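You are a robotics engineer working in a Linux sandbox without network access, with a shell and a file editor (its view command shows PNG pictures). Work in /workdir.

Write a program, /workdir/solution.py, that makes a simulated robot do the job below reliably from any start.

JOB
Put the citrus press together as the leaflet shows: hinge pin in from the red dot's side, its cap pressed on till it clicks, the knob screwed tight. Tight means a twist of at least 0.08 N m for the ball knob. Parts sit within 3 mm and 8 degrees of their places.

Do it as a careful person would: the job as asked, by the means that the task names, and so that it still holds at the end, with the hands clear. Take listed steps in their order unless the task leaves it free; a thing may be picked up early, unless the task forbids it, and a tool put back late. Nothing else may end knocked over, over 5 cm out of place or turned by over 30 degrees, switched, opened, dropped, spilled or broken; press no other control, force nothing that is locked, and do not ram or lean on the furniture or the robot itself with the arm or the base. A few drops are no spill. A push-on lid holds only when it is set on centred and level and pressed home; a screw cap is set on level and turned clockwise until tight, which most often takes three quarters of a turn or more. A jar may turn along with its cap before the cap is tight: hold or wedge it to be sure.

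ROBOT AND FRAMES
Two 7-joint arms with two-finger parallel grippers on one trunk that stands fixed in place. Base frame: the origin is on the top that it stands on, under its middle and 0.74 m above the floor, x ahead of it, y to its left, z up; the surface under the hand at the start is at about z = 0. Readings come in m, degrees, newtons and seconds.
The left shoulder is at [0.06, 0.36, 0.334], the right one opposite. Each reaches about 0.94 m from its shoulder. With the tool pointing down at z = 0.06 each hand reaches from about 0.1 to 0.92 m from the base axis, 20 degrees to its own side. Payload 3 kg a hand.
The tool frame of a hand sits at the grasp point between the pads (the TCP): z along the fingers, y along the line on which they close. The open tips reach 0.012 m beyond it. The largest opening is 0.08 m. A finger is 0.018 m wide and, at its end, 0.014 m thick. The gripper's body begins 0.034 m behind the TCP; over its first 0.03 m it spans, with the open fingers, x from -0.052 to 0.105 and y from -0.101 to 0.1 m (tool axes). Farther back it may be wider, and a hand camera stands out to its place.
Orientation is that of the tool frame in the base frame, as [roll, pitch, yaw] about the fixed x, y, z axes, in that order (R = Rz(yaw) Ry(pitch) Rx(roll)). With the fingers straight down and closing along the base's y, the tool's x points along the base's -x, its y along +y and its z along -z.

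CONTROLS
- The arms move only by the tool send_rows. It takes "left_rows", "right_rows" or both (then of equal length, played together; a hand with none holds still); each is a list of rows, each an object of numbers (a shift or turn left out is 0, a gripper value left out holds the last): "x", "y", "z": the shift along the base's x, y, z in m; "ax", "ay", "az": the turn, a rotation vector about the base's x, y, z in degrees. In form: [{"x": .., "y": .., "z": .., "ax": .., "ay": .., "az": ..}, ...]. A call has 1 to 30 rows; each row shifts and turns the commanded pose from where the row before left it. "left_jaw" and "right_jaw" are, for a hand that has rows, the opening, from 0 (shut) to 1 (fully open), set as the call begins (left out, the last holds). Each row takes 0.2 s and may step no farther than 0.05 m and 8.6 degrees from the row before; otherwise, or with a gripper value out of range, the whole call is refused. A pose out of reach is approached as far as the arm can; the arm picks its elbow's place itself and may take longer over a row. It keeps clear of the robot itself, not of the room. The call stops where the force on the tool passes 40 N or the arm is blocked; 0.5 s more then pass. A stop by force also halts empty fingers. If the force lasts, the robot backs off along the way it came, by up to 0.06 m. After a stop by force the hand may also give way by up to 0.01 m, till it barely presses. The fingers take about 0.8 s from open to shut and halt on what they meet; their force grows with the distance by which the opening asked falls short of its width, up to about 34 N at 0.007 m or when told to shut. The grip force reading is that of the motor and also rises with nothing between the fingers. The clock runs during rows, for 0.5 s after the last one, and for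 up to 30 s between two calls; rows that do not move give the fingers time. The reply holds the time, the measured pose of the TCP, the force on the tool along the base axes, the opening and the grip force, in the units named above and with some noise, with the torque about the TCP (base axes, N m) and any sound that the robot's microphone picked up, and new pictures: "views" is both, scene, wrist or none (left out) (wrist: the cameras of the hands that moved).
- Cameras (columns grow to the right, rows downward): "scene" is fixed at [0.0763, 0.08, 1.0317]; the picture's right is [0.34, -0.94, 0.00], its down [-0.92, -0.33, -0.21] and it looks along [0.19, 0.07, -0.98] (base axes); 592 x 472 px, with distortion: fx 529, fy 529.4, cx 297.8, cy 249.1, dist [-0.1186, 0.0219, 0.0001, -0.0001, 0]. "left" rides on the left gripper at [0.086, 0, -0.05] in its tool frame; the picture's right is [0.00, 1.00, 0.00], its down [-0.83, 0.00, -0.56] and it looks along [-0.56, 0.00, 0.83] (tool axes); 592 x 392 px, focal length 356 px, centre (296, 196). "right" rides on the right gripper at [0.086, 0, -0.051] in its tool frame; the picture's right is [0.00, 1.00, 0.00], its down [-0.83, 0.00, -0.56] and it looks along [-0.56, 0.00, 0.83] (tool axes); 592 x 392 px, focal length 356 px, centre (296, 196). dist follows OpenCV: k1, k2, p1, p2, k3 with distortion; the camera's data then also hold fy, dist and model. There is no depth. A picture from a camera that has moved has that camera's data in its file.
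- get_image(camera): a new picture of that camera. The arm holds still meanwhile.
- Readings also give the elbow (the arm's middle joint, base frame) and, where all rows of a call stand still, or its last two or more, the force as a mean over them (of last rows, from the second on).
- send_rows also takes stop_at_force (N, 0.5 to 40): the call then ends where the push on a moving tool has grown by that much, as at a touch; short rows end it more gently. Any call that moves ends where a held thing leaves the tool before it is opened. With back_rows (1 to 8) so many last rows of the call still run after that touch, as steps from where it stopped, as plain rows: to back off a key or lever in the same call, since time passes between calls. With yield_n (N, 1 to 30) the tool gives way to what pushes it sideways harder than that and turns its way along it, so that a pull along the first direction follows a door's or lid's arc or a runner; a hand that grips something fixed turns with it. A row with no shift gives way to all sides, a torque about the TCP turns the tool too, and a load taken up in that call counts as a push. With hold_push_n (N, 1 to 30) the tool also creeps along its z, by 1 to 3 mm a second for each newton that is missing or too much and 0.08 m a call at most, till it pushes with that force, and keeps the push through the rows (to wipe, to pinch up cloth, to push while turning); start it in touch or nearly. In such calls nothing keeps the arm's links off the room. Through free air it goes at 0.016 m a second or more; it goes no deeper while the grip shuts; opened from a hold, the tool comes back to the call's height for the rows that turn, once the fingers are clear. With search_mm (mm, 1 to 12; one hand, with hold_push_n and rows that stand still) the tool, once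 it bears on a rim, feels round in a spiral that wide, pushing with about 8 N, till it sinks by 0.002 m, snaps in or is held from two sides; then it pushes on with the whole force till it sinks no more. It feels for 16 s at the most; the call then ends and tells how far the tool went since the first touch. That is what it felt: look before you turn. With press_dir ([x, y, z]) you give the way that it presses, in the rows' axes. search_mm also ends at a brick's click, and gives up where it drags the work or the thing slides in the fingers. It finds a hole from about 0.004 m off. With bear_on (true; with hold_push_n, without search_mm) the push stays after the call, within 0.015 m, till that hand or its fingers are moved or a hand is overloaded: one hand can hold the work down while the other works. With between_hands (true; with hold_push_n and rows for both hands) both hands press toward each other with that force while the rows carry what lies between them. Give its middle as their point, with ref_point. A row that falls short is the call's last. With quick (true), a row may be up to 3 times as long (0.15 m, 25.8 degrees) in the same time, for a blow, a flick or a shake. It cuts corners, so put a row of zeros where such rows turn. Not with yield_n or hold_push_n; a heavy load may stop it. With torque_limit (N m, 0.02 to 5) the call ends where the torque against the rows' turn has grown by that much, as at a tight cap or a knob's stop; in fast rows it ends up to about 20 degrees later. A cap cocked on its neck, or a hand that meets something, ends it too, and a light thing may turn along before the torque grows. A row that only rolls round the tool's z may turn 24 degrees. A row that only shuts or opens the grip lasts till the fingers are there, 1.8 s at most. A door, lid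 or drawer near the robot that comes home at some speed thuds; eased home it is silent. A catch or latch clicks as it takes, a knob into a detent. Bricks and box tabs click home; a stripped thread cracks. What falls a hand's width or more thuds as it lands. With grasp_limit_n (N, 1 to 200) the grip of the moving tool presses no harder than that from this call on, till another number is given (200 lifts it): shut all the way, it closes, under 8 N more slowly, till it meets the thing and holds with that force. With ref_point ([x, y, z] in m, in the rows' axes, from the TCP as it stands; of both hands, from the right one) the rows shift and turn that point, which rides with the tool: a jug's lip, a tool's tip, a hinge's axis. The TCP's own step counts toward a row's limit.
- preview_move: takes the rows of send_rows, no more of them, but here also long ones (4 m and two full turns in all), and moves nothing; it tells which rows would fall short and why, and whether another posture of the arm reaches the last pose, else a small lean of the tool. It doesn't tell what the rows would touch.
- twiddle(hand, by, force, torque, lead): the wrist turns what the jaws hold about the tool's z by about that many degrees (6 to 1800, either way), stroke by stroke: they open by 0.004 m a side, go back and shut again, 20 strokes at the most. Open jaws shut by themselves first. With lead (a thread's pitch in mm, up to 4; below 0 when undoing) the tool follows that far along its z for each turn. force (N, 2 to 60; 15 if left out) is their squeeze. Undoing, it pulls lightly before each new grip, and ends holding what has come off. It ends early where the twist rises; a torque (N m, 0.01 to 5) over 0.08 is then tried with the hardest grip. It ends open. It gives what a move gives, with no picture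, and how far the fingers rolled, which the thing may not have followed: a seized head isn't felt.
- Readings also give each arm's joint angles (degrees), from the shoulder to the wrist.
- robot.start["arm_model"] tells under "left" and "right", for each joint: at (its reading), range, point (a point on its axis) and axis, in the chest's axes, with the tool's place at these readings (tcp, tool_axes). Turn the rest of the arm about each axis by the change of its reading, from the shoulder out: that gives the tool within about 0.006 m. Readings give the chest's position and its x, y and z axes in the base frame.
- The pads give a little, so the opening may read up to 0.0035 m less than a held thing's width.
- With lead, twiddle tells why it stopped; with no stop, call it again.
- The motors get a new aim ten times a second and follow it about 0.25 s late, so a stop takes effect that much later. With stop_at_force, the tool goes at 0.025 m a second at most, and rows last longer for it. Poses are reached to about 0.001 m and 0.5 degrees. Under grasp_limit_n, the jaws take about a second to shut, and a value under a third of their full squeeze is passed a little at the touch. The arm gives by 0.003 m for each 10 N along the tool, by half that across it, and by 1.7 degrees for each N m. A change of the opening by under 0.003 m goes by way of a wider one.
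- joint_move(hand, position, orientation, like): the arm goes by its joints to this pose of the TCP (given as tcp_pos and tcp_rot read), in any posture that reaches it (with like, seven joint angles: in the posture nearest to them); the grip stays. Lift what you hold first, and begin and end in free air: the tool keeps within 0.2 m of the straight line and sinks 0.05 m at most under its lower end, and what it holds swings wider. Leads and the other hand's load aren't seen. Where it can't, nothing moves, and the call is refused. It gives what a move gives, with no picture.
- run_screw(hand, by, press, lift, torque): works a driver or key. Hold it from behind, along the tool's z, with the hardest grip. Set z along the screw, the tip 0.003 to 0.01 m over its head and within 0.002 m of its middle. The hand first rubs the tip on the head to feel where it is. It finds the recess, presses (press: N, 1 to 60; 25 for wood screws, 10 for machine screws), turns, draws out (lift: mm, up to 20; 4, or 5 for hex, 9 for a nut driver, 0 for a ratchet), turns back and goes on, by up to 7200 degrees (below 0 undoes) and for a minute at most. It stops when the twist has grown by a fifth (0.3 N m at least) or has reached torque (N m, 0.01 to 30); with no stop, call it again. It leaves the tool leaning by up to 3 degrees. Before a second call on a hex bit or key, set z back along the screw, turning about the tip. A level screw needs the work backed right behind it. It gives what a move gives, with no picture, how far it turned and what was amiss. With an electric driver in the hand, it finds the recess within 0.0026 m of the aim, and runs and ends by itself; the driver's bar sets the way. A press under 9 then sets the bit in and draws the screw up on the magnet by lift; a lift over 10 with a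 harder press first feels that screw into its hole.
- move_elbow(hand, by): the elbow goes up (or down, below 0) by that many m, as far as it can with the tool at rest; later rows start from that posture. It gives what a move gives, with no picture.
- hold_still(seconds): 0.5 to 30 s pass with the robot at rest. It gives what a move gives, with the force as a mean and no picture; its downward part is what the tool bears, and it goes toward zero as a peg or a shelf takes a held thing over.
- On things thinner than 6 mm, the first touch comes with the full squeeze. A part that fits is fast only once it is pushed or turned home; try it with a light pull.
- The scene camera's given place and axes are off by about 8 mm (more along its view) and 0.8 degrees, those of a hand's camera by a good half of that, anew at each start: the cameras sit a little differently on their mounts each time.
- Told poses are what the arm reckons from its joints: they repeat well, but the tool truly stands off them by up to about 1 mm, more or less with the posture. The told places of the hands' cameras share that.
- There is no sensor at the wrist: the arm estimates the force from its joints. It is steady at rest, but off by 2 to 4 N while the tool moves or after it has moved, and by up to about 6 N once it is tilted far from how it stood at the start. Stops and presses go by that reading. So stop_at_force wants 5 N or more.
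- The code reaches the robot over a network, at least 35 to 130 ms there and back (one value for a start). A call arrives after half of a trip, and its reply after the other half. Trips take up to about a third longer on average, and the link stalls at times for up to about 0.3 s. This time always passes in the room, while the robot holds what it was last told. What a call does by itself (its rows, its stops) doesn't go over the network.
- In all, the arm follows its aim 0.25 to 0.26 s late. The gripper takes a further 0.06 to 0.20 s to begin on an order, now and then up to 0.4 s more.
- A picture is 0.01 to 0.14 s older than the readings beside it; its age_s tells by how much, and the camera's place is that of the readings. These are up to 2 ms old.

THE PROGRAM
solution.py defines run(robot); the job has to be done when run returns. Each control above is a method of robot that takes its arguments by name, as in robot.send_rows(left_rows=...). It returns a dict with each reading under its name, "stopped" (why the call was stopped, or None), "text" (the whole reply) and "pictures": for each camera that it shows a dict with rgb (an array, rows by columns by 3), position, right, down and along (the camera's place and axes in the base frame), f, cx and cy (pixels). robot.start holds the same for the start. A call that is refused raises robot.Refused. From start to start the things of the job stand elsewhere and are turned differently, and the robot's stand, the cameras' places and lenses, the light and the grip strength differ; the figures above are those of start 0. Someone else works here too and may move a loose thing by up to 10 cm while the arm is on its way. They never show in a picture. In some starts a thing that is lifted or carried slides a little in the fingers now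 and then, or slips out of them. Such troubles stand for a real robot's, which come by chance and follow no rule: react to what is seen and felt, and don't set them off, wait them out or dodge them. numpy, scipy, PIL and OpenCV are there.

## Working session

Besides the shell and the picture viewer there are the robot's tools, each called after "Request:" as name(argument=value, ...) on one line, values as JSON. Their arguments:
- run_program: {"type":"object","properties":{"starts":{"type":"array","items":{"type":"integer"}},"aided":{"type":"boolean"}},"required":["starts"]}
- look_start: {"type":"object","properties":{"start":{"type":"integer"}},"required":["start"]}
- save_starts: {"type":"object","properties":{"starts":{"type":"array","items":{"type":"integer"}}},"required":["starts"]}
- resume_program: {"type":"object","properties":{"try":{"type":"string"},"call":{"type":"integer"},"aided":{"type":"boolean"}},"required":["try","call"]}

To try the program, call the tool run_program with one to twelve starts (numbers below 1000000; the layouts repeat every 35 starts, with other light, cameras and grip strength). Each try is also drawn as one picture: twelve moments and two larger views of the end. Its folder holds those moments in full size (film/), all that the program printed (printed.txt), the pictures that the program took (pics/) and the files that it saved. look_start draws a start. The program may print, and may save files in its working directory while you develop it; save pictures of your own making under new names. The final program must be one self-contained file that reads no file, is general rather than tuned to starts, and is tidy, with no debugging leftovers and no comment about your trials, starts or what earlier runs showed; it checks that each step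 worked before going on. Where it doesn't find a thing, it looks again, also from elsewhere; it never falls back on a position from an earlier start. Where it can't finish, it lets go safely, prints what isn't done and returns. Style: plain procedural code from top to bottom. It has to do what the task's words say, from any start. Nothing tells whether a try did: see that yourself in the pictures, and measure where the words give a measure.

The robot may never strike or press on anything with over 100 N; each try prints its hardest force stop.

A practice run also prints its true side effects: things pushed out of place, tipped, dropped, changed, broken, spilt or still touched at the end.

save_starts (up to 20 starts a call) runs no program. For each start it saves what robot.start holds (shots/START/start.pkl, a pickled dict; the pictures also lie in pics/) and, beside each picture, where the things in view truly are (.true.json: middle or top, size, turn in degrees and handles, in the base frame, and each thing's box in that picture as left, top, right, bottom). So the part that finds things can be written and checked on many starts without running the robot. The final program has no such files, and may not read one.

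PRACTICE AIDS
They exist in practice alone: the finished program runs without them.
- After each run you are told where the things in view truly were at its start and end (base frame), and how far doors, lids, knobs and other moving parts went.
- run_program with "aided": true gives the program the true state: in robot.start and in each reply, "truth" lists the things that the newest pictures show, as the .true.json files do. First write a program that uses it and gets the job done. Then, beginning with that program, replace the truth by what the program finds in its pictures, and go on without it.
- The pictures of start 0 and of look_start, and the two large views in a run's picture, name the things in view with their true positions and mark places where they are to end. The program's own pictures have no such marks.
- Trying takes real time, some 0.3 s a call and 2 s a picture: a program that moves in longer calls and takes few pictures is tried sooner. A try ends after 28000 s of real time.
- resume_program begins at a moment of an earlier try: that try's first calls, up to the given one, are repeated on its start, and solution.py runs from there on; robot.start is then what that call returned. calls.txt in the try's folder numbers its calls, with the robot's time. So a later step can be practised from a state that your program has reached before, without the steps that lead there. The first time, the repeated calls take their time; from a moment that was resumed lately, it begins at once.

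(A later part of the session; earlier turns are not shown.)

```bash
cd /workdir/dev; cat src/a_head.py src/d_plan.py; cat build.py
```

```text
"""Puts the citrus press together: cup, funnel, reamer, lever, hinge pin, pin cap, ball knob.

Lengths are in mm and angles in degrees; a pose is a 4 x 4 matrix. The stand's frame has x toward
the red dot, y toward the column and z up.
"""
import cv2
import numpy as np
from scipy.spatial.transform import Rotation

job = {}


class Trouble(Exception):
    """A step did not go as it should."""


# ---------------------------------------------------------------- poses

def pose(position=(0, 0, 0), axes=np.eye(3)):
    T = np.eye(4)
    T[:3, :3], T[:3, 3] = axes, position
    return T


def shift(x=0, y=0, z=0):
    return pose((x, y, z))


def spin(x=0, y=0, z=0):
    return pose(axes=Rotation.from_rotvec([x, y, z], degrees=True).as_matrix())


def flat(x, y, yaw=0, z=0):
    return shift(x, y, z) @ spin(z=yaw)


def inv(T):
    return pose(-T[:3, 3] @ T[:3, :3], T[:3, :3].T)


def apply(T, points):
    return np.asarray(points, float) @ T[:3, :3].T + T[:3, 3]


def yaw_of(T):
    return np.degrees(np.arctan2(T[1, 0], T[0, 0]))


def upright(T):
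    return flat(T[0, 3], T[1, 3], yaw_of(T))


def difference(A, B):
    """Shift and rotation vector, in the outer frame, that lead from A to B."""
    return B[:3, 3] - A[:3, 3], Rotation.from_matrix(B[:3, :3] @ A[:3, :3].T).as_rotvec(degrees=True)


def apart(A, B):
    return [np.linalg.norm(v) for v in difference(A, B)]


def between(A, B, share):
    step, turn = difference(A, B)
    return pose(A[:3, 3] + share * step, spin(*share * turn)[:3, :3] @ A[:3, :3])


def tool(position, heading=0, tilt=0):
    """Fingers down, camera toward the heading; a tilt leans the hand away from the camera's side."""
    return pose(position) @ spin(z=heading) @ spin(y=-tilt) @ spin(x=180)


# ---------------------------------------------------------------- room for the hand and the arm

def box(x0, x1, y0, y1, z0, z1):
    return (shift((x0 + x1) / 2, (y0 + y1) / 2, (z0 + z1) / 2),
            np.array([x1 - x0, y1 - y0, z1 - z0]) / 2, None)


def tube(x, y, inner, outer, z0, z1):
    return shift(x, y, (z0 + z1) / 2), np.array([outer, outer, (z1 - z0) / 2]), inner


def ball(middle, radius):
    return shift(*middle), np.full(3, radius), -1


def placed(T, solids):
    return [(T @ middle, half, inner) for middle, half, inner in solids]


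LEAFLET_SLOPE, LEAFLET_LENGTH = 60, 305
HULL = {
    "stand": [box(-55, 55, -76, 76, 0, 11), box(-17, 17, 39, 64, 0, 160), tube(0, RING_Y, 32, 40, 91, 100),
              box(-11, 11, 22, 40, 88, 99)],
    "cup": [tube(0, 0, 0, 28, 0, 62)],
    "funnel": [tube(0, 0, 0, 38, 0, 32), box(36, 64, -7, 7, 22, 31)],
    "reamer": [tube(0, 0, 0, 35, 0, 3), tube(0, 0, 0, 20, 0, 24), tube(0, 0, 0, 12, 0, 36)],
    "lever": [box(-8, 8, -95, 95, 36, 50), tube(0, DOME_Y, 0, 28, 0, 30), tube(0, DOME_Y, 0, 14, 30, 41),
              tube(0, STUD_Y, 0, 3, 40, 62)],
    "pin": [box(-27, 15, -3, 3, -3, 3), box(15, 27, -8, 8, -8, 8)],
    "cap": [box(-7, 7, -8, 8, -8, 8)],
    "knob": [ball((0, 0, 16), 14), tube(0, 0, 0, 9, 0, 6)],
    "rest": [box(-55, 55, -25, 25, 0, 7)],
}
TABLE = box(-400, 900, -1200, 1200, -400, 0)
WALL = box(215, 400, -1200, 1200, 0, 1200)
MAST = [tube(0, 0, 0, 52, 0, 120), box(-140, 74, -30, 30, 95, 150), box(-400, 22, -22, 22, 0, 1200)]
BODY = [box(-20, 20, -102, 102, -103, -34), box(-53, -20, -18, 18, -80, -39),
        *placed(shift(92, 0, -64) @ spin(y=-34), [box(-14, 14, -14, 14, -14, 14)]),
        *placed(shift(30, 0, -95) @ spin(y=-24), [box(0, 55, -4, 4, -4, 4)]),
        tube(0, 0, 0, 45, -165, -105), box(-8, 8, -104, 104, -126, -103),
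        *[placed(spin(z=turn), [box(40, 88, -22, 22, -146, -108)])[0] for turn in (135, -135)]]
HAND = BODY + [box(-10, 10, -45, 45, -34, 12)]


def arm_foot(hand):
    y = 360 * SIDE[hand]
    return [tube(60, y, 0, 68, 0, 330), box(-100, 60, y - 98, y + 98, 0, 120), tube(60, y, 0, 98, 0, 25)]


def arm_hull(hand, joints):
    balls = [ball(middle, radius + 22) for middle, radius in zip(arm_balls(hand, joints)[0], BALL_RADII)]
    return arm_foot(hand) + balls + placed(tool_poses(hand, joints)[0], HAND)


def leaflet_hull(T):
    """A leaflet on its easel with the wall behind it. Its frame lies in the middle of its lower edge."""
    board = placed(spin(y=-LEAFLET_SLOPE), [box(0, LEAFLET_LENGTH, -212, 212, -70, 2)])
    return placed(T, board + [box(100, 230, -212, 212, 0, 150)]) + placed(shift(T[0, 3]), [WALL])


def obstacles(without=()):
    solids = [TABLE] + MAST + job["boards"] + job["clutter"]
    for name, T in job["at"].items():
        if name not in without:
            solids += placed(T, HULL[name])
    return solids


def clearance(points, solids, enough=60):
    """Distance of each point from the nearest solid, as far as it is under `enough`."""
    flat_points = points.reshape(-1, 3)
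    least = np.full(len(flat_points), float(enough))
    low, high = flat_points.min(0) - enough, flat_points.max(0) + enough
    for T, half, inner in solids:
        span = abs(T[:3, :3]) @ half
        if (T[:3, 3] + span < low).any() or (T[:3, 3] - span > high).any():
            continue
        x, y, z = abs((flat_points - T[:3, 3]) @ T[:3, :3]).T
        if inner == -1:
            least = np.minimum(least, np.maximum(np.sqrt(x * x + y * y + z * z) - half[0], -1))
            continue
        if inner is None:
            a, b = x - half[0], y - half[1]
        else:
            r = np.hypot(x, y)
            a, b = r - half[0], inner - r if inner else -1 - r
        c = z - half[2]
        outside = np.sqrt(np.maximum(a, 0) ** 2 + np.maximum(b, 0) ** 2 + np.maximum(c, 0) ** 2)
        least = np.minimum(least, np.where(outside > 0, outside, -1))
    return least.reshape(points.shape[:-1])


def cloud(solids, spacing=9):
    """Points on the outside of solids."""
    points = []
    for T, half, inner in solids:
        grid = np.stack(np.meshgrid(*[np.linspace(-1, 1, int(2 * h / spacing) + 2) for h in half]), -1).reshape(-1, 3)
        grid = grid[abs(grid).max(1) == 1]
        if inner is not None:
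            grid[:, :2] *= (abs(grid[:, :2]).max(1) / (np.hypot(grid[:, 0], grid[:, 1]) + 1e-9))[:, None]
        points.append(apply(T, grid * half))
    return np.vstack(points)


FINGER = cloud([box(-9, 9, 0, 14, -6, 12), box(-9, 9, 6, 17, -13, -6), box(-9, 9, 9, 21, -21, -13),
                box(-10, 10, 11, 26, -34, -23)], 7)
GRIPPER = np.vstack([cloud(BODY[:4], 11), cloud(BODY[4:], 20)])
# The robot lets no row take the gripper's housing into the zones round the arms' feet.
HOUSING = cloud(BODY[:1], 25)
KEEP_OFF = [tube(60, 360 * side, 0, 104, 0, 330) for side in SIDE.values()]


def finger_points(gap):
    finger = FINGER + [0, gap / 2, 0]
    return np.vstack([finger, finger * [1, -1, 1]])


def hand_points(gap):
    return np.vstack([finger_points(gap), GRIPPER])


def room_along(path, points, solids, enough=30):
    poses = path[:1]
    for A, B in zip(path, path[1:]):
        n = int(max(apart(A, B)[0] / 20, apart(A, B)[1] / 8)) + 1
        poses += [between(A, B, (i + 1) / n) for i in range(n)]
    return clearance(np.stack([apply(T, points) for T in poses]), solids, enough).min()


def arm_room(hand, joints, solids):
    """How far each posture keeps the arm from the solids, from itself and from the postures that have failed."""
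    balls, (origin, axes) = arm_balls(hand, joints), joint_frames(hand, joints)[-1]
    folded = np.linalg.norm(balls[:, LOWER, None] - balls[:, None, UPPER], axis=3) - BALL_RADII[LOWER, None]
    rooms = [clearance(balls[:, 4:], solids, 130) - BALL_RADII[4:],
             clearance(balls[:, LOWER], arm_foot(hand), 130) - BALL_RADII[LOWER] - 10,
             clearance((balls[:, UPPER] - origin[:, None]) @ axes, HAND, 150) - BALL_RADII[UPPER] - 17,
             folded.min(1) - BALL_RADII[UPPER] - 10]
    rooms += [abs(joints - failed).max(1, keepdims=True) - 6 for failed in job["shunned"][hand]]
    return np.hstack(rooms).min(1)


def squeeze_cost(room, least, ample):
    """Nothing for ample room, more and more toward the least room that will do, endless under it."""
    return np.where(room < least, np.inf, np.maximum((ample - room) / (ample - least), 0) ** 2)


def posture_cost(hand, joints, solids):
    elbow_height = joint_frames(hand, joints)[3][0][:, 2]
    return (4 * squeeze_cost(joint_margin(joints), 4, 20) + 3 * squeeze_cost(arm_room(hand, joints, solids), 8, 50)
            + (660 - elbow_height) / 250 + (joints[:, 2] / 130) ** 2 + (joints[:, 4] / 150) ** 2
            + np.clip((STRAIGHT_WRIST + 5 - joints[:, 5]) / 4, 0, 2.5))


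def follow(hand, path, solids, bound, before):
    """Cost of the arm's best way along tool poses, and its first and last postures. A far `before` posture costs."""
    first = joints = postures(hand, path[0])[::2]
    cost = posture_cost(hand, joints, solids) if len(joints) else np.zeros(0)
    for T in path[1:]:
        options, good = postures(hand, T), cost < bound
        if not len(options) or not good.any():
            return np.inf, None, None
        first, joints, cost = first[good], joints[good], cost[good]
        nearest = options[((joints[:, None] - options) ** 2).sum(2).argmin(1)]
        jump, joints = abs(nearest - joints).max(1), nearest
        cost = np.maximum(cost, posture_cost(hand, joints, solids) + 3 * squeeze_cost(60 - jump, 15, 35))
    if before is not None:
        cost = cost + abs(first - before) @ SWEEP / 170
    return (cost.min(), first[cost.argmin()], joints[cost.argmin()]) if len(first) else (np.inf, None, None)


def hand_cost(option, gap, without):
    path, fingers = option["path"] + option.get("sweeps", []), finger_points(gap)
    if min(apply(T, fingers)[:, 2].min() for T in path) < -1.5:
        return np.inf
    cost = 2 * squeeze_cost(room_along(path, HOUSING, KEEP_OFF), 5, 20)
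    if cost < np.inf:
        cost += 4 * squeeze_cost(room_along(path, GRIPPER, obstacles(without)), 2, 16)
    if cost < np.inf:
        cost += 2 * squeeze_cost(room_along(path, fingers, obstacles(without)[1:]), 2, 12)
    if cost < np.inf and "load" in option:
        cost += 2 * squeeze_cost(room_along(path, option["load"], obstacles(without + job["mounted"])[1:]), 3, 16)
    return cost


def choose(hand, options, gap, without, bound=np.inf, other_posture=None):
    """The cheapest option. Each has a `path` of tool poses and a `cost`.

    It may name a `load` of points that ride on the tool, and further poses that the hand `sweeps` through.
    """
    idle = arm_hull(OTHER[hand], PARK[OTHER[hand]] if other_posture is None else other_posture)
    solids, points, best = obstacles(without) + idle, hand_points(gap), None
    for option in options:
        if "hand_cost" not in option and option["cost"] < bound:
            option["hand_cost"] = hand_cost(option, gap, without)
    for option in sorted(options, key=lambda o: o["cost"] + o.get("hand_cost", np.inf)):
        cost = option["cost"] + option.get("hand_cost", np.inf)
        if cost + 0.5 >= bound:
            break
        swept = option["path"] + option.get("sweeps", [])
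        cost += 3 * squeeze_cost(room_along(swept, points, idle + arm_foot(hand), 50), 8, 45)
        if cost < bound:
            arm_cost, first, last = follow(hand, option["path"], solids, bound - cost, option.get("before"))
            if cost + arm_cost < bound:
                bound = cost + arm_cost
                best = dict(option, cost=bound, joints=first, last_joints=last, hand=hand)
    return best


def route(hand, start, goal, points, solids):
    """Postures that lead from one to another with the arm, and the points that ride on the tool, in free air."""
    def room(joints):
        origin, axes = joint_frames(hand, joints)[-1]
        riding = origin[:, None] + points @ axes.transpose(0, 2, 1)
        own = np.linalg.norm(riding[:, ::3, None] - arm_balls(hand, joints)[:, None, UPPER], axis=3) - BALL_RADII[UPPER]
        return np.min([clearance(riding, solids + arm_foot(hand), 40).min(1), own.min((1, 2)),
                       arm_room(hand, joints, solids) + 22], 0)

    def free(a, b):
        steps = np.linspace(a, b, int(abs((b - a) * SWEEP).max() / 2.5) + 2)
        need = np.minimum(ample, (room_at_ends - 4 + 0.4 * abs((steps[:, None] - ends) * SWEEP).max(2)).min(1))
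        return all((room(steps[i::4]) >= need[i::4]).all() for i in (2, 0, 1, 3) if len(steps) > i)

    def stray(joints, spread):
        """A posture near by: with the tool a little higher up, or with the joints turned at random."""
        T = shift(*chance.normal((0, 0, 3 * spread), 2 * spread)) @ tool_poses(hand, joints)[0]
        options = postures(hand, T @ spin(*chance.normal(0, spread / 2, 3)))
        if len(options) and chance.random() < 0.6:
            return options[abs(options - joints).sum(1).argmin()]
        return joints + chance.normal(0, spread, 7) - [0, spread, 0, 0, 0, 0, 0]

    def modest(via, slack):
        """Whether a posture keeps the tool about as low and as upright as it is at the ends."""
        heights, tilts = np.array([(T[2, 3], T[2, 2]) for T in tool_poses(hand, np.vstack([via, ends]))]).T
        return (joint_margin(via) > 6 and via[5] > STRAIGHT_WRIST - slack / 20
                and heights[0] < heights[1:].max() + 40 + slack / 2 and tilts[0] < tilts[1:].max() + 0.1 + slack / 600)

    ends, ample = np.array([start, goal]), 35
    room_at_ends, ways = room(ends), ([[start]], [[goal]])
    if free(start, goal):
        return [start, goal]
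    chance = job["chance"]
    for attempt in range(1400):
        side, ample = attempt % 2, 35 - attempt / 100
        way = ways[side][chance.integers(len(ways[side])) if attempt > 60 else 0]
        via = stray(way[-1], chance.uniform(8, 40))
        via += max(chance.uniform(-0.3, 0.4), 0) * (ends[1 - side] - via)
        if not modest(via, attempt) or not free(way[-1], via):
            continue
        ways[side].append(way + [via])
        for other in sorted(ways[1 - side], key=lambda w: abs((w[-1] - via) * SWEEP).sum())[:3]:
            if free(via, other[-1]):
                whole = way + [via] + other[::-1]
                return whole[::-1] if side else whole
    raise Trouble("no free way for the %s arm" % hand)
import glob,sys
src='\n'.join(open(f).read().rstrip('\n')+'\n' for f in sorted(glob.glob('/workdir/dev/src/*.py')))
open('/workdir/dev/sol.py','w').write(src)
if len(sys.argv)>1:
    extra='' if sys.argv[1]=='final' else '\n\n'+open('/workdir/dev/w_common.py').read()+open('/workdir/dev/'+sys.argv[1]).read()
    open('/workdir/solution.py','w').write(src+extra)
```

```bash
cd /workdir/dev; cat src/f_move.py src/h_see.py src/i_lost.py; cat showfit.py; cat w_full.py
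```

```text
# ---------------------------------------------------------------- moving

STILL = np.zeros((1, 6))


def call(control, **arguments):
    try:
        job["read"] = getattr(job["robot"], control)(**arguments)
    except job["robot"].Refused as refusal:
        raise Trouble("%s was refused: %s" % (control, refusal))
    job["heard"] += str(job["read"].get("heard") or "")
    return job["read"]


def reading(hand, name):
    return np.array(job["read"][hand + "_" + name], float)


def tcp(hand):
    axes = Rotation.from_euler("xyz", reading(hand, "tcp_rot"), degrees=True).as_matrix()
    return pose(1000 * reading(hand, "tcp_pos"), axes)


def gap(hand):
    return 1000 * reading(hand, "finger_gap")


def rows_along(poses, step=25):
    """Rows through the poses, rounded so that the rounding does not add up."""
    marks = [np.zeros(6)]
    for A, B in zip(poses, poses[1:]):
        leg, (length, angle) = np.concatenate(difference(A, B)), apart(A, B)
        count = int(max(length / step, angle / 7)) + 1
        marks += [marks[-1] + leg * (i + 1) / count for i in range(count)]
    return np.diff(np.round(marks, 1), axis=0)


def expect(hand, T):
    """Notes where the hand was sent. The arm scatters round its aim, so a reading corrects that only in part."""
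    length, angle = apart(T, tcp(hand))
    job["sent"][hand] = between(T, tcp(hand), 0.3) if length < 1.6 and angle < 1 else tcp(hand)


def named(rows):
    return [dict(zip(("x", "y", "z", "ax", "ay", "az"), row.tolist())) for row in rows / [1e3, 1e3, 1e3, 1, 1, 1]]


def send(hand, rows, **options):
    """Plays rows and tells whether they ran to their end."""
    for first in range(0, len(rows), 30):
        part, T = rows[first:first + 30], job["sent"][hand]
        call("send_rows", **{hand + "_rows": named(part)}, **options)
        for row in part:
            T = pose(T[:3, 3] + row[:3], spin(*row[3:])[:3, :3] @ T[:3, :3])
        if job["read"]["stopped"]:
            job["sent"] = {each: tcp(each) for each in SIDE}
            return False
        if part.any():
            expect(hand, T)
    return True


def shift_both(steps):
    """Shifts the aims of both hands at once. Under load the hands fall short of them."""
    call("send_rows", **{hand + "_rows": named(np.tile([*step / 2, 0, 0, 0], (2, 1))) for hand, step in steps.items()})
    for hand, step in steps.items():
        job["sent"][hand] = tcp(hand) if job["read"]["stopped"] else shift(*step) @ job["sent"][hand]


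def leave_trail(hand, poses):
    """Keeps the way by which a hand came out of free air, less any loops."""
    trail = job["trail"][hand]
    for T in poses:
        again = [i for i, old in enumerate(trail) if max(apart(old, T)) < 3]
        trail[again[0] if again else len(trail):] = [T]


def move(hand, *poses, step=25):
    if not send(hand, rows_along([job["sent"][hand], *poses], step)):
        raise Trouble("the %s hand was stopped: %s" % (hand, job["read"]["stopped"]))
    if "short by" in job["read"]["text"] and apart(tcp(hand), poses[-1])[0] > 3 or apart(tcp(hand), poses[-1])[0] > 9:
        job["shunned"][hand].append(reading(hand, "joint angles"))
        raise Trouble("the %s hand fell short" % hand)
    leave_trail(hand, poses)


def feel(hand, T, force=10, step=4):
    """Moves slowly, and slower still at the end, till something pushes back. Tells whether it got there."""
    start = job["sent"][hand]
    near = between(T, start, 3 / max(apart(start, T)[0], 3))
    arrived = send(hand, np.vstack([rows_along([start, near], step), rows_along([near, T], 0.8)]), stop_at_force=force)
    if arrived:
        leave_trail(hand, [T])
    return arrived


def hop(hand, T, joints):
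    orientation = Rotation.from_matrix(T[:3, :3]).as_euler("xyz", degrees=True)
    call("joint_move", hand=hand, position=(T[:3, 3] / 1000).tolist(), orientation=orientation.tolist(),
         like=joints.tolist())
    expect(hand, T)
    if job["read"]["stopped"]:
        raise Trouble("the %s arm was stopped: %s" % (hand, job["read"]["stopped"]))


def glide(hand, T, joints):
    """Goes where a hop would, but by rows, which carry a load more gently. A hop mends the posture if need be."""
    poses = tool_poses(hand, np.linspace(reading(hand, "joint angles"), joints, 4))[1:-1]
    if not send(hand, rows_along([job["sent"][hand], *poses, T], 28)):
        raise Trouble("the %s hand was stopped: %s" % (hand, job["read"]["stopped"]))
    if abs(reading(hand, "joint angles") - joints).max() > 9 or apart(tcp(hand), T)[0] > 3:
        hop(hand, T, joints)


def back_out(hand):
    """Takes the hand back the way it came: by rows, or else by the joints."""
    trail = job["trail"][hand]
    if trail and max(apart(trail[0], tcp(hand))) > 3:
        try:
            move(hand, *trail[::-1], step=15)
        except Trouble:
            if job["read"]["stopped"]:
                raise
            del trail[int(np.argmin([apart(T, tcp(hand))[0] for T in trail])) + 1:]
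            while trail:
                hop(hand, trail.pop(), reading(hand, "joint angles"))


def jaws(hand, opening, force=200):
    send(hand, np.repeat(STILL, 2, 0), grasp_limit_n=force, **{hand + "_jaw": float(np.clip(opening / 80, 0, 1))})


def in_hops(way, share):
    """Cuts a way into hops so short that the arm does not look for a way of its own."""
    for a, b in zip(way, way[1:]):
        yield from np.linspace(a, b, int(abs((b - a) / [50, 35, 50, 40, 70, 60, 150]).max() / share) + 2)[1:]


def swing(hand, T, posture):
    """Takes the arm by its joints to a tool pose in a given posture. A posture that fails is shunned from then on."""
    points, step, share = hand_points(gap(hand))[::2], hop, 1
    if job["holder"] == hand:
        step, share = glide, 0.6
        points = np.vstack([points, apply(job["in_hand"], cloud(HULL[job["held"]], 12))])
    solids = obstacles([job["held"]]) + arm_hull(OTHER[hand], reading(OTHER[hand], "joint angles"))
    joints, job["trail"][hand] = posture, []
    try:
        for joints in in_hops(route(hand, reading(hand, "joint angles"), posture, points, solids), share):
            step(hand, T if np.allclose(joints, posture) else tool_poses(hand, joints)[0], joints)
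    except Trouble:
        job["shunned"][hand].append(joints)
        raise
    job["trail"][hand] = [T]


def parked(hand):
    return abs(reading(hand, "joint angles") - PARK[hand]).max() < 7


def park(hand):
    if not parked(hand):
        back_out(hand)
        swing(hand, tool_poses(hand, PARK[hand])[0], PARK[hand])


def set_out(hand, way):
    park(OTHER[hand])
    swing(hand, way["path"][0], way["joints"])


def visit(hand, poses):
    """Takes the hand to whichever of the poses suits the arm best, and tells whether there was one."""
    way = choose(hand, [dict(cost=cost, path=[T]) for T, cost in poses], 80, [job["held"]])
    if way:
        set_out(hand, way)
    return way is not None

# ---------------------------------------------------------------- measuring where things are

# How far a thing may lie from where it is thought to be: x, y, z and the turns about them, in its own frame.
ON_TABLE = (5, 5, 0, 0, 0, 6)
PLAY = {"cup": (2, 2, 0, 0, 0, 0), "funnel": (0.7, 0.7, 0.2, 0.3, 0.3, 3), "reamer": (0.8, 0.8, 0.2, 0.3, 0.3, 0),
        "lever": (1.5, 4, 0.3, 0.4, 0.4, 1), "pin": (3, 0.1, 0.1, 0, 0.3, 0.3), "cap": (3, 0.2, 0.2, 0, 1, 1),
        "knob": (2.5, 1, 3, 1, 1, 0)}
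HINGED = (1.5, 0.3, 0.1, 0.1, 0.4, 1)
ASKEW = (8, 8, 8, 12, 12, 12)
STAND_NEAR = (0.6, 0.6, 0, 0, 0, 0.3)
IN_FINGERS = (0.4, 0.06, 0.4, 0.15, 0.8, 0.2)
SLIDE = (5, 0.2, 5, 0.5, 15, 0.7)
ARM_ERROR = (0.7, 0.7, 0.7, 0.1, 0.1, 0.1)
CAMERA_ERROR = (3, 3, 3, 0.5, 0.5, 0.5)


def furnish(view, slack="slack"):
    """Puts the fingers and all known things into a view."""
    eye = ["lens", job["eye"][view["hand"]]]
    room, stand, things = eye + [slack, inv(view["tool"])], job["at"].get("stand"), []
    for side in (0, 180):
        things += [(name, eye + [spin(z=side) @ shift(y=view["gap"] / 2)]) for name in ("finger", "pad")]
    for name, T in job["at"].items():
        if name == job["held"]:
            if view["hand"] == job["holder"]:
                things.append((name, eye + [name, job["in_hand"]]))
        elif name in job["mounted"][1:]:
            place = inv(upright(stand)) @ stand @ PLACE[name]
            things.append((name, room + [upright(stand), "stand", place, name]))
        else:
            things.append((name, room + [upright(T), name, inv(upright(T)) @ T]))
    view["things"] = things
    return view


def adopt(view, state, names):
    """Takes over the fitted poses of the named things; what is mounted goes along with the stand."""
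    for name, chain in view["things"]:
        if name in names or "stand" in names and name in job["mounted"]:
            T = inv(job["eye"][view["hand"]]) @ resolve(chain, state)[0]
            if name == job["held"]:
                job["in_hand"] = T
            job["at"][name] = view["tool"] @ T


def about_z(angles):
    return [(0, 0, angle) for angle in angles]


def locate(view, name, reach=14):
    """Measures a thing that stands near its known place, and tells how well it showed."""
    furnish(view)
    turns = about_z([0] if name in ROUND else [-6, -3, 0, 3, 6])
    state = sweep([view], name, name, (reach, reach, 0), turns, 1.0)
    spread = {name: np.array(ON_TABLE) * 3, "slack": ARM_ERROR}
    state, seen = fit([view], [name], spread, 3, state)
    if seen[name] > 0.3:
        adopt(view, state, [name])
    return seen[name]


def check_grip(view):
    """Measures how the held part sits in the fingers. A large slide is believed only if it fits clearly better."""
    name = job["held"]
    state, seen = fit([furnish(view)], [name], {name: IN_FINGERS})
    swept = sweep([view], name, name, (8, 0, 8), [(0, turn, 0) for turn in range(-24, 25, 3)], 0.7)
    for start, reach in ((state, 7), (swept, 3)):
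        slid, seen_slid = fit([view], [name], {name: SLIDE}, reach, start)
        if seen_slid[name] > seen[name] + 0.07 and seen_slid["points"] > seen["points"] + 5:
            state, seen = slid, seen_slid
    adopt(view, state, [name])
    return seen[name]


def furnish_all(views):
    """Furnishes views, and gives how far the arm may have been off at each."""
    for i, view in enumerate(views):
        furnish(view, "slack %d" % i)
    return {"slack %d" % i: ARM_ERROR for i in range(len(views))}


def check_stand(*views, near=False):
    """Measures the stand and what is on it. From near by, too little of it shows to change much."""
    names = job["mounted"]
    if not near:
        job["at"]["stand"] = upright(job["at"]["stand"])
    spread = dict(furnish_all(views), stand=STAND_NEAR if near else ON_TABLE)
    spread.update({name: HINGED if name == "lever" and "pin" in names else PLAY[name] for name in names[1:]})
    state, seen = fit(views, names, spread, 7)
    if not near and seen["stand"] < 0.6:
        start = sweep(views[-1:], "stand", "stand", (12, 12, 0), about_z(np.arange(-6, 7, 1.5)), 1)
        moved, seen_moved = fit(views, names, spread, state=start)
        if seen_moved["stand"] > seen["stand"] + 0.08:
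            state, seen = moved, seen_moved
    adopt(views[-1], state, names)
    return seen


def look_from(side, tilt, point, distance, lowest, hands):
    """A picture of a point with the camera toward one side, by the first of the hands that gets there."""
    poses = [(looking_at(tool((0, 0, 0), side + turn, tilt + more), point, distance, lowest), np.hypot(turn, more) / 25)
             for turn in (-40, -20, 0, 20, 40) for more in (-30, -15, 0, 15, 30)]
    for hand in hands:
        if visit(hand, poses):
            return [look(hand)]
    return []


def look_at_stand(side, hands, tilt=15, point=MIDDLE["stand"]):
    return look_from(side, tilt, apply(job["at"]["stand"], point), 250, 200, hands)


def seat(name):
    """The frame in which a part's place is reckoned: the stand's, but the knob follows the play of the lever."""
    return job["at"]["lever"] @ inv(PLACE["lever"]) if name == "knob" else job["at"]["stand"]


def in_place(name):
    """What counts for the lever is that its eye is in line with the holes in the cheeks. A loose knob sits high."""
    point = shift(0, EYE_Y, EYE_Z) if name == "lever" else shift()
    step, turn = difference(PLACE[name] @ point, inv(seat(name)) @ job["at"][name] @ point)
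    if name == "knob" and name not in job["fast"]:
        step[2] -= np.clip(step[2], 0, LET_GO[name])
    return np.linalg.norm(step) < 3 and np.linalg.norm(turn) < 6 and (name != "lever" or abs(step[1]) < 1.5)


def find_askew(views, name):
    """Measures a part that lies on the stand somewhere near its place, and tells whether there is one."""
    spread = dict(furnish_all(views), stand=STAND_NEAR)
    turns = [(a, b, c) for a in range(-16, 17, 4 if name == "lever" else 8) for b in range(-16, 17, 8)
             for c in (range(-24, 25, 12) if name == "funnel" else (0,))]
    swept = sweep(views[-3:], name, name, (10, 10, 10), turns, 2, np.array([0, 0, 6, 0, 0, 0]))
    tries = [(PLAY[name], {name: (0, y, 0, 0, 0, 0)}) for y in (0, -4.5, 4.5)] + [(ASKEW, None), (ASKEW, swept)]
    state, seen = None, {name: -1}
    for play, start in tries:
        other, seen_other = fit(views, ["stand", name], spread | {name: play}, 5, start)
        if seen_other[name] > seen[name] + 0.025:
            state, seen = other, seen_other
    adopt(views[-1], state, ["stand"])
    return seen[name] > 0.5


def inspect(name, first_views=()):
    """Looks at the stand from several sides till a part shows in its place. The lever always takes two views.

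    If it does not show, it counts as not mounted, and its pose is kept only if it lies askew on the stand.
    """
    job["mounted"] += [name] * (name not in job["mounted"])
    job["at"][name], views = seat(name) @ PLACE[name], []
    across = [(yaw_of(job["at"]["stand"]) + turn, -10) for turn in (0, 180)] * (name == "lever")
    point = (0, -75, 120) if name == "knob" else MIDDLE["stand"]
    for side, tilt in [(None, 0), *across, (180, 15), (90, 15), (270, 15), (0, 15)]:
        for view in first_views if side is None else look_at_stand(side, sorted(SIDE, key=parked), tilt, point):
            seen = check_stand(view)
            if seen["stand"] < 0.35:
                raise Trouble("the stand is not where it was")
            views.append(view)
            if name != "lever" and seen[name] > 0.48 and in_place(name):
                return True
        if name == "lever" and len(views) > 1:
            break
    askew = views and name in ("funnel", "reamer", "lever") and find_askew(views, name)
    if not (askew and in_place(name)):
        job["mounted"].remove(name)
    if not askew:
        del job["at"][name]
    return name in job["mounted"]


def calibrate(hand):
    """Finds how the camera truly sits on the hand: roughly from the pads, then from several sides of the stand."""
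    views = [view for side in (90, 180, 270) for view in look_at_stand(side, [hand])]
    if not views:
        return
    furnish_all(views)
    starts = [sweep(views, "pad", "lens", (13, 13, 0), about_z([0]), 0.4, np.array([0, 0, z, 0, 0, 0]))
              for z in range(-18, 19, 4)]
    state, _ = max([fit(views, ["pad"], {"lens": CAMERA_ERROR}, 5, start) for start in starts], key=edges_seen)
    job["eye"][hand] = nudge(state["lens"]) @ job["eye"][hand]
    spread = dict(furnish_all(views), lens=CAMERA_ERROR, stand=np.array(ON_TABLE) * 3)
    start = sweep(views, "stand", "stand", (24, 24, 0), about_z(range(-10, 11, 2)), 1.2)
    state, seen = max([fit(views, ["stand", "pad"], spread, reach, start) for reach in (4, 8)], key=edges_seen)
    if seen["stand"] < 0.45:
        raise Trouble("the stand is not where it was")
    job["eye"][hand] = nudge(state["lens"]) @ job["eye"][hand]
    move_stand(job["at"]["stand"] @ nudge(state["stand"]))

# ---------------------------------------------------------------- finding a part that has fallen

def lyings(name):
    turned = [spin(y=angle) @ shift(*-np.array(MIDDLE[name])) for angle in TUMBLED[name]]
    return [LYING[name]] + [raised(T, -bottom(name, T)) for T in turned]


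def cover_around(view, name):
    """The pixels that other things cover, less the rest and the stand's plate, on which a part may lie."""
    solids = [solid for other, T in job["at"].items() if other not in (name, "rest")
              for solid in placed(T, HULL[other][other == "stand":])]
    return cover(view, job["boards"] + solids)


def settle(views, name, T, covers):
    """Fits a part that may lie raised and askew to several views, and gives its likeness and its pose."""
    middle = pose(apply(T, MIDDLE[name]))
    bare = [dict(view, things=[(name, [camera_of(view), "slack %d" % i, middle, name, inv(middle) @ T])],
                 edge_maps=painted_edges(view, name, covers[i])) for i, view in enumerate(views)]
    spread = {name: ASKEW, **{"slack %d" % i: ARM_ERROR for i in range(len(views))}}
    turns = [(a, b, 0) for a in (-14, 0, 14) for b in (-14, 0, 14)]
    swept = sweep(bare, name, name, (6, 6, 12), turns, 1.5, np.array([0, 0, 9, 0, 0, 0]))
    state, seen = fit(bare, [name], spread, 5, swept)
    T = middle @ nudge(state[name]) @ inv(middle) @ T
    return (np.mean([likeness(view, name, T, covers[i]) for i, view in enumerate(views)]) + seen[name]) / 2, T


def judge(views, name, near):
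    """The likeness and pose of a part near a point. The first view is from above."""
    covers = [cover_around(view, name) for view in views]
    far = ~cover(views[0], [ball(near, 30 + abs(MESH[name]["points"]).max())])
    starts = [T for lying in lyings(name) for score, T in search(views[0], name, covers[0] | far, [lying])[:2] if score]
    if name == "cap":
        starts += [T @ spin(z=180) for T in starts]
    return max([(0, None)] + [settle(views, name, T, covers) for T in starts], key=lambda found: found[0])


def study(name, T):
    """Looks closely at what may be the part, from above and from two sides, and tells whether it is."""
    middle, distance = apply(T, MIDDLE[name]), 160 + 1.8 * abs(MESH[name]["points"]).max()
    views = []
    for side, tilt in [(180, 34)] + [(yaw_of(T) + turn, 0) for turn in (0, 180, 90, 270)]:
        views += look_from(side, tilt, middle, distance, 90, sorted(SIDE, key=parked)) if len(views) < 3 else []
    score, T = judge(views, name, middle) if views else (0, None)
    if score > 0.5:
        job["at"][name] = T
        if lies_well(name) and not on_stand(name):
            job["at"][name] = upright(T) @ LYING[name]
    return score > 0.5


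def hunt(name):
    """Looks for a part in any pose, from where it was last. The longer that takes, the less likeness will do."""
    x, y = job["fallen"][name]
    spots, found = sorted(LOOKOUTS + MORE_LOOKOUTS, key=lambda spot: np.hypot(spot[0] - x, spot[1] - y)), [(0, None)]
    for count, spot in enumerate([(np.clip(x + 40, 150, 440), y)] + spots):
        for view in look_down(*spot):
            found.append(search(view, name, cover_around(view, name), lyings(name))[0])
        score, T = max(found, key=lambda each: each[0])
        if score > FAIR - 0.025 * count:
            if study(name, T):
                return
            found = [each for each in found if not each[0] or apart(each[1], T)[0] > 30]
    raise Trouble("the %s cannot be found" % name)
import sys,pickle
from sol import *
from PIL import Image
from montage import montage
DIR=['']
def revive(v):
    v=dict(v)
    if 'rgb' not in v: v['rgb']=cv2.imread(DIR[0]+'/'+v['file'])[:,:,::-1]
    rgb=v['rgb'].astype(np.float32);job['read']={v['hand']+'_tcp_pos':[0,0,0],v['hand']+'_tcp_rot':[0,0,0],v['hand']+'_finger_gap':0}
    n=new_view(v['hand'],dict(pictures={v['hand']:dict(rgb=rgb,f=v['f'],cx=296,cy=196)}));v['layers']=n['layers'];v['rgb']=rgb;return v
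def draw(v,state,names,k=1,crop=None):
    im=cv2.resize(v['rgb'].astype(np.uint8),None,fx=k,fy=k,interpolation=cv2.INTER_CUBIC)
    for name in names:
        for P,N,F in edges_of(v,state,name):
            uv=project(v,P);d,w=find_edges(v,uv,N,1)
            for u,dd,ww in zip(uv,d,w): cv2.circle(im,tuple(np.round(((u+0.5)*k-0.5)*16).astype(int)),13,(0,255,255) if abs(dd)<1.2 and ww>.3 else (255,0,255),-1,cv2.LINE_AA,4)
    if crop: im=im[int(crop[1]*k):int(crop[3]*k),int(crop[0]*k):int(crop[2]*k)]
    return Image.fromarray(im)
if __name__=='__main__':
    import glob
    DIR[0]='/workdir/runs/'+sys.argv[1];F=pickle.load(open(DIR[0]+'/fits.pkl','rb'));k=float(sys.argv[2]);ims=[];lab=[]
    for a in sys.argv[3:]:
        i,*c=a.split(':');views,names,spread,widths,s0,(st,seen)=F[int(i)]
        for v in views: ims.append(draw(revive(v),st,names,k,[int(x) for x in c[0].split(',')] if c else None));lab.append(i)
    montage(ims,'/workdir/dev/m1.png',min(len(ims),max(1,1900//max(i.width for i in ims))),1,lab)
_run=run
def _wrap(fname,show):
    f=globals()[fname]
    def g(*a,**k):
        t0=time.process_time();r=f(*a,**k);txt=show(a,r)
        if txt: note('  >>',fname,txt,'cpu %.0f'%(time.process_time()-t0))
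        return r
    globals()[fname]=g
def _pt(p): return p and '%s %s mounts=%s cost=%s tilt=%s'%(p['name'],p['hand'],p['mounts'],r1(p.get('cost',0)),offline.tilt_of(p['grasp']) if 'grasp' in p else 'lean %.0f cost %.1f'%(lean(p['name'],p['put']['goal']),p['put']['cost']))
def _xy(T): return T is not None and r1([*T[:3,3],yaw_of(T)],0)
_wrap('plan_next',lambda a,r:_pt(r));_wrap('plan_put',lambda a,r:_pt(r))
_wrap('study',lambda a,r:'%s %s from %s'%(a[0],r,_xy(a[1])));_wrap('judge',lambda a,r:'%s %.2f %s lean %s bottom %s'%(a[1],r[0],_xy(r[1]),r[0] and r1(lean(a[1],r[1])),r[0] and r1(bottom(a[1],r[1]))))
_wrap('search',lambda a,r:len(a[3])>1 and '%s %.2f %s'%(a[1],r[0][0],_xy(r[0][1])))
_wrap('plan_clearing',lambda a,r:str(_xy(r['goal'])));_wrap('plan_rescue',lambda a,r:r and 'width %s tool %s'%(r['width'],r1(r['take']['path'][2][:3,2],2)))
_wrap('recognise',lambda a,r:r[0] and '%s %.2f %s'%(a[1],r[0],_xy(r[1])))
_wrap('find_table',lambda a,r:str(r1(r,0)));_wrap('find_leaflets',lambda a,r:str([_xy(T) for T in r]))
_wrap('find_clutter',lambda a,r:str([(round(T[0,3]),round(T[1,3]),*r1(2*h,0)) for T,h,_ in r]))
_wrap('inspect',lambda a,r:'%s %s %s'%(a[0],r,a[0] in job['at'] and r1(difference(PLACE[a[0]],inv(seat(a[0]))@job['at'][a[0]]))))
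_wrap('press_together',lambda a,r:'%s %s'%(r,job['heard']));_wrap('squeeze_cap_home',lambda a,r:str(r))
_polish=polish
def polish(*a):
    global fit
    f,fit=fit,_fit
    try: return _polish(*a)
    finally: fit=f
VIEWS=[]
_look_down=look_down
def look_down(*a):
    r=_look_down(*a);VIEWS.extend((job['calls'],devtools.slim(v)) for v in r);return r
_advance=advance
def advance(name):
    pickle.dump({k:v for k,v in job.items() if k not in('robot','read')},open('cp_%d.pkl'%job['calls'],'wb'));note('== advance',name,'checkpoint',job['calls'])
    open('log.txt','w').write('\n'.join(LOG)+'\n')
    return _advance(name)
_print=print
def print(*a):
    note('PRINT',*a);t=' '.join(map(str,a)).replace('Trying again, since the ','~').replace('mounting the ','')
    if t!=job.get('said'): _print('#%d'%job.get('calls',0),t[:110])
    job['said']=t
def run(robot):
    guarded(robot,_run);pickle.dump(VIEWS,open('views.pkl','wb'))
_wrap('plan_slide',lambda a,r:'%s %s'%(a[0],r and '%s from %s to %s grasp tilt %s'%(r['hand'],_xy(job['at']['stand']),_xy(r['goal']),r1(r['grasp'][:3,:3].ravel(),1))))
```

```bash
cd /workdir/dev; ls /workdir/runs | tail -40; ls /workdir/runs/*/views.pkl | wc -l; grep -h find_table /workdir/runs/0{47,49,50}_*/log.txt | head -80; cat ed.py; sed -n 1,60p src/g_fit.py
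```

```text
044_start28
045_start29
046_start29
047_start32
047_start35
047_start36
047_start37
047_start38
047_start39
047_start40
047_start41
047_start42
047_start43
047_start44
047_start45
048_start41
049_start46
049_start47
049_start49
049_start50
049_start51
049_start52
049_start53
049_start54
049_start55
049_start56
049_start57
049_start58
050_start59
050_start60
050_start61
050_start62
050_start63
050_start64
050_start65
050_start66
050_start68
050_start69
050_start89
050_start92
72
  >> find_table [-574.0, 449.0] cpu 0
  >> find_table [-582.0, 446.0] cpu 0
  >> find_table [-572.0, 446.0] cpu 0
  >> find_table [-564.0, 444.0] cpu 0
  >> find_table [-572.0, 540.0] cpu 0
  >> find_table [-578.0, 539.0] cpu 0
  >> find_table [-460.0, 746.0] cpu 0
  >> find_table [-460.0, 744.0] cpu 0
  >> find_table [-458.0, 744.0] cpu 0
  >> find_table [-460.0, 744.0] cpu 0
  >> find_table [-460.0, 744.0] cpu 0
  >> find_table [-460.0, 746.0] cpu 0
  >> find_table [-460.0, 746.0] cpu 0
  >> find_table [-458.0, 746.0] cpu 0
  >> find_table [-460.0, 744.0] cpu 0
  >> find_table [-460.0, 746.0] cpu 0
  >> find_table [-458.0, 744.0] cpu 0
  >> find_table [-458.0, 746.0] cpu 0
  >> find_table [-460.0, 744.0] cpu 0
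  >> find_table [-460.0, 746.0] cpu 0
  >> find_table [-460.0, 746.0] cpu 0
  >> find_table [-460.0, 746.0] cpu 0
  >> find_table [-460.0, 746.0] cpu 0
  >> find_table [-460.0, 744.0] cpu 0
  >> find_table [-460.0, 744.0] cpu 0
  >> find_table [-458.0, 744.0] cpu 0
  >> find_table [-460.0, 744.0] cpu 0
  >> find_table [-460.0, 746.0] cpu 0
  >> find_table [-574.0, 584.0] cpu 0
  >> find_table [-570.0, 588.0] cpu 0
  >> find_table [-408.0, 785.0] cpu 0
  >> find_table [-407.0, 788.0] cpu 0
  >> find_table [-574.0, 450.0] cpu 0
  >> find_table [-570.0, 450.0] cpu 0
  >> find_table [-570.0, 448.0] cpu 0
  >> find_table [-572.0, 443.0] cpu 0
  >> find_table [-574.0, 443.0] cpu 0
  >> find_table [-563.0, 444.0] cpu 0
  >> find_table [-572.0, 442.0] cpu 0
  >> find_table [-575.0, 443.0] cpu 0
  >> find_table [-582.0, 443.0] cpu 0
  >> find_table [-570.0, 443.0] cpu 0
  >> find_table [-576.0, 443.0] cpu 0
  >> find_table [-572.0, 488.0] cpu 0
  >> find_table [-569.0, 492.0] cpu 0
  >> find_table [-575.0, 448.0] cpu 0
  >> find_table [-574.0, 444.0] cpu 0
  >> find_table [-572.0, 486.0] cpu 0
  >> find_table [-574.0, 491.0] cpu 0
  >> find_table [-574.0, 491.0] cpu 0
  >> find_table [-581.0, 492.0] cpu 0
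  >> find_table [-574.0, 448.0] cpu 0
  >> find_table [-578.0, 444.0] cpu 0
  >> find_table [-574.0, 443.0] cpu 0
  >> find_table [-575.0, 442.0] cpu 0
  >> find_table [-574.0, 438.0] cpu 0
  >> find_table [-575.0, 443.0] cpu 0
  >> find_table [-574.0, 488.0] cpu 0
  >> find_table [-572.0, 492.0] cpu 0
  >> find_table [-574.0, 443.0] cpu 0
  >> find_table [-566.0, 444.0] cpu 0
  >> find_table [-503.0, 686.0] cpu 0
  >> find_table [-508.0, 688.0] cpu 0
  >> find_table [-572.0, 490.0] cpu 0
  >> find_table [-574.0, 492.0] cpu 0
  >> find_table [-570.0, 492.0] cpu 0
  >> find_table [-580.0, 492.0] cpu 0
  >> find_table [-500.0, 686.0] cpu 0
  >> find_table [-508.0, 689.0] cpu 0
  >> find_table [-574.0, 438.0] cpu 0
  >> find_table [-569.0, 443.0] cpu 0
  >> find_table [-575.0, 491.0] cpu 0
  >> find_table [-574.0, 492.0] cpu 0
  >> find_table [-574.0, 494.0] cpu 0
  >> find_table [-576.0, 491.0] cpu 0
  >> find_table [-574.0, 490.0] cpu 0
  >> find_table [-575.0, 492.0] cpu 0
  >> find_table [-503.0, 686.0] cpu 0
  >> find_table [-508.0, 689.0] cpu 0
  >> find_table [-572.0, 488.0] cpu 0
def sub(f,*pairs):
    p='/workdir/dev/'+(f if f.endswith('.py') else 'src/'+f+'.py');s=open(p).read()
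    for a,b in zip(pairs[::2],pairs[1::2]):
        assert s.count(a)==1,(f,s.count(a),a[:70]);s=s.replace(a,b)
    open(p,'w').write(s)
def fn(f,name,new):
    """replace a top-level function"""
    import re
    p='/workdir/dev/src/'+f+'.py';s=open(p).read();m=re.search(r'^def %s\(.*?(?=^\S|\Z)'%name,s,re.S|re.M);assert m,name
    tail=m.group(0)[len(m.group(0).rstrip('\n')):]
    open(p,'w').write(s[:m.start()]+(new.strip('\n')+tail if new else '')+s[m.end():])

# ---------------------------------------------------------------- fitting the shapes to pictures
# A thing in a view is a mesh with a chain: poses and names of unknown nudges that lead from the camera to it.

def nudge(x):
    return shift(*x[:3]) @ spin(*x[3:])


def resolve(chain, state):
    T, frames = np.eye(4), {}
    for link in chain:
        if isinstance(link, str):
            frames[link] = T
            link = nudge(state[link]) if link in state else np.eye(4)
        T = T @ link
    return T, frames


def new_view(hand, reply):
    picture = reply["pictures"][hand]
    rgb = np.asarray(picture["rgb"], np.float32)
    soft = cv2.GaussianBlur(rgb, (0, 0), 0.7)
    red, green, blue = cv2.split(soft)
    return dict(hand=hand, tool=tcp(hand), gap=gap(hand), rgb=rgb, f=picture["f"], size=np.array(rgb.shape[1::-1]),
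                centre=np.array([picture["cx"], picture["cy"]]) - 0.5,
                layers=cv2.merge([soft.mean(2), 1.5 * (red - green), 1.2 * (green - blue)]))


def look(hand):
    send(hand, np.repeat(STILL, 2, 0), views="wrist")
    return new_view(hand, job["read"])


def project(view, points):
    return points[..., :2] / np.maximum(points[..., 2:], 1) * view["f"] + view["centre"]


def sample(image, pixels):
    x, y = pixels.astype(np.float32).reshape(len(pixels), -1, 2).transpose(2, 0, 1)
    values = cv2.remap(image, x, y, cv2.INTER_LINEAR, borderMode=cv2.BORDER_REPLICATE)
    return values.reshape(pixels.shape[:-1] + image.shape[2:])


def facing(shape, T):
    return ((inv(T)[:3, 3] - shape["points"][shape["faces"][:, 0]]) * shape["normals"]).sum(1) > 0


def hidden(view, points, scene):
    pixels, covered = project(view, points), np.zeros(len(points), bool)
    for shape, T in scene:
        corners = apply(T, shape["points"])
        spots = project(view, corners)
        near = np.flatnonzero((pixels > spots.min(0)).all(1) & (pixels < spots.max(0)).all(1) & ~covered)
        if not len(near):
            continue
        faces = shape["faces"][facing(shape, T)]
        M = np.concatenate([spots[faces], np.ones((len(faces), 3, 1))], 2)
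        good = (corners[faces, 2] > 8).all(1) & (abs(np.linalg.det(M)) > 0.05)
        faces, M = faces[good], np.linalg.inv(M[good])
        shares = [np.column_stack([pixels[near], np.ones(len(near))]) @ M[:, :, k].T for k in range(3)]
```

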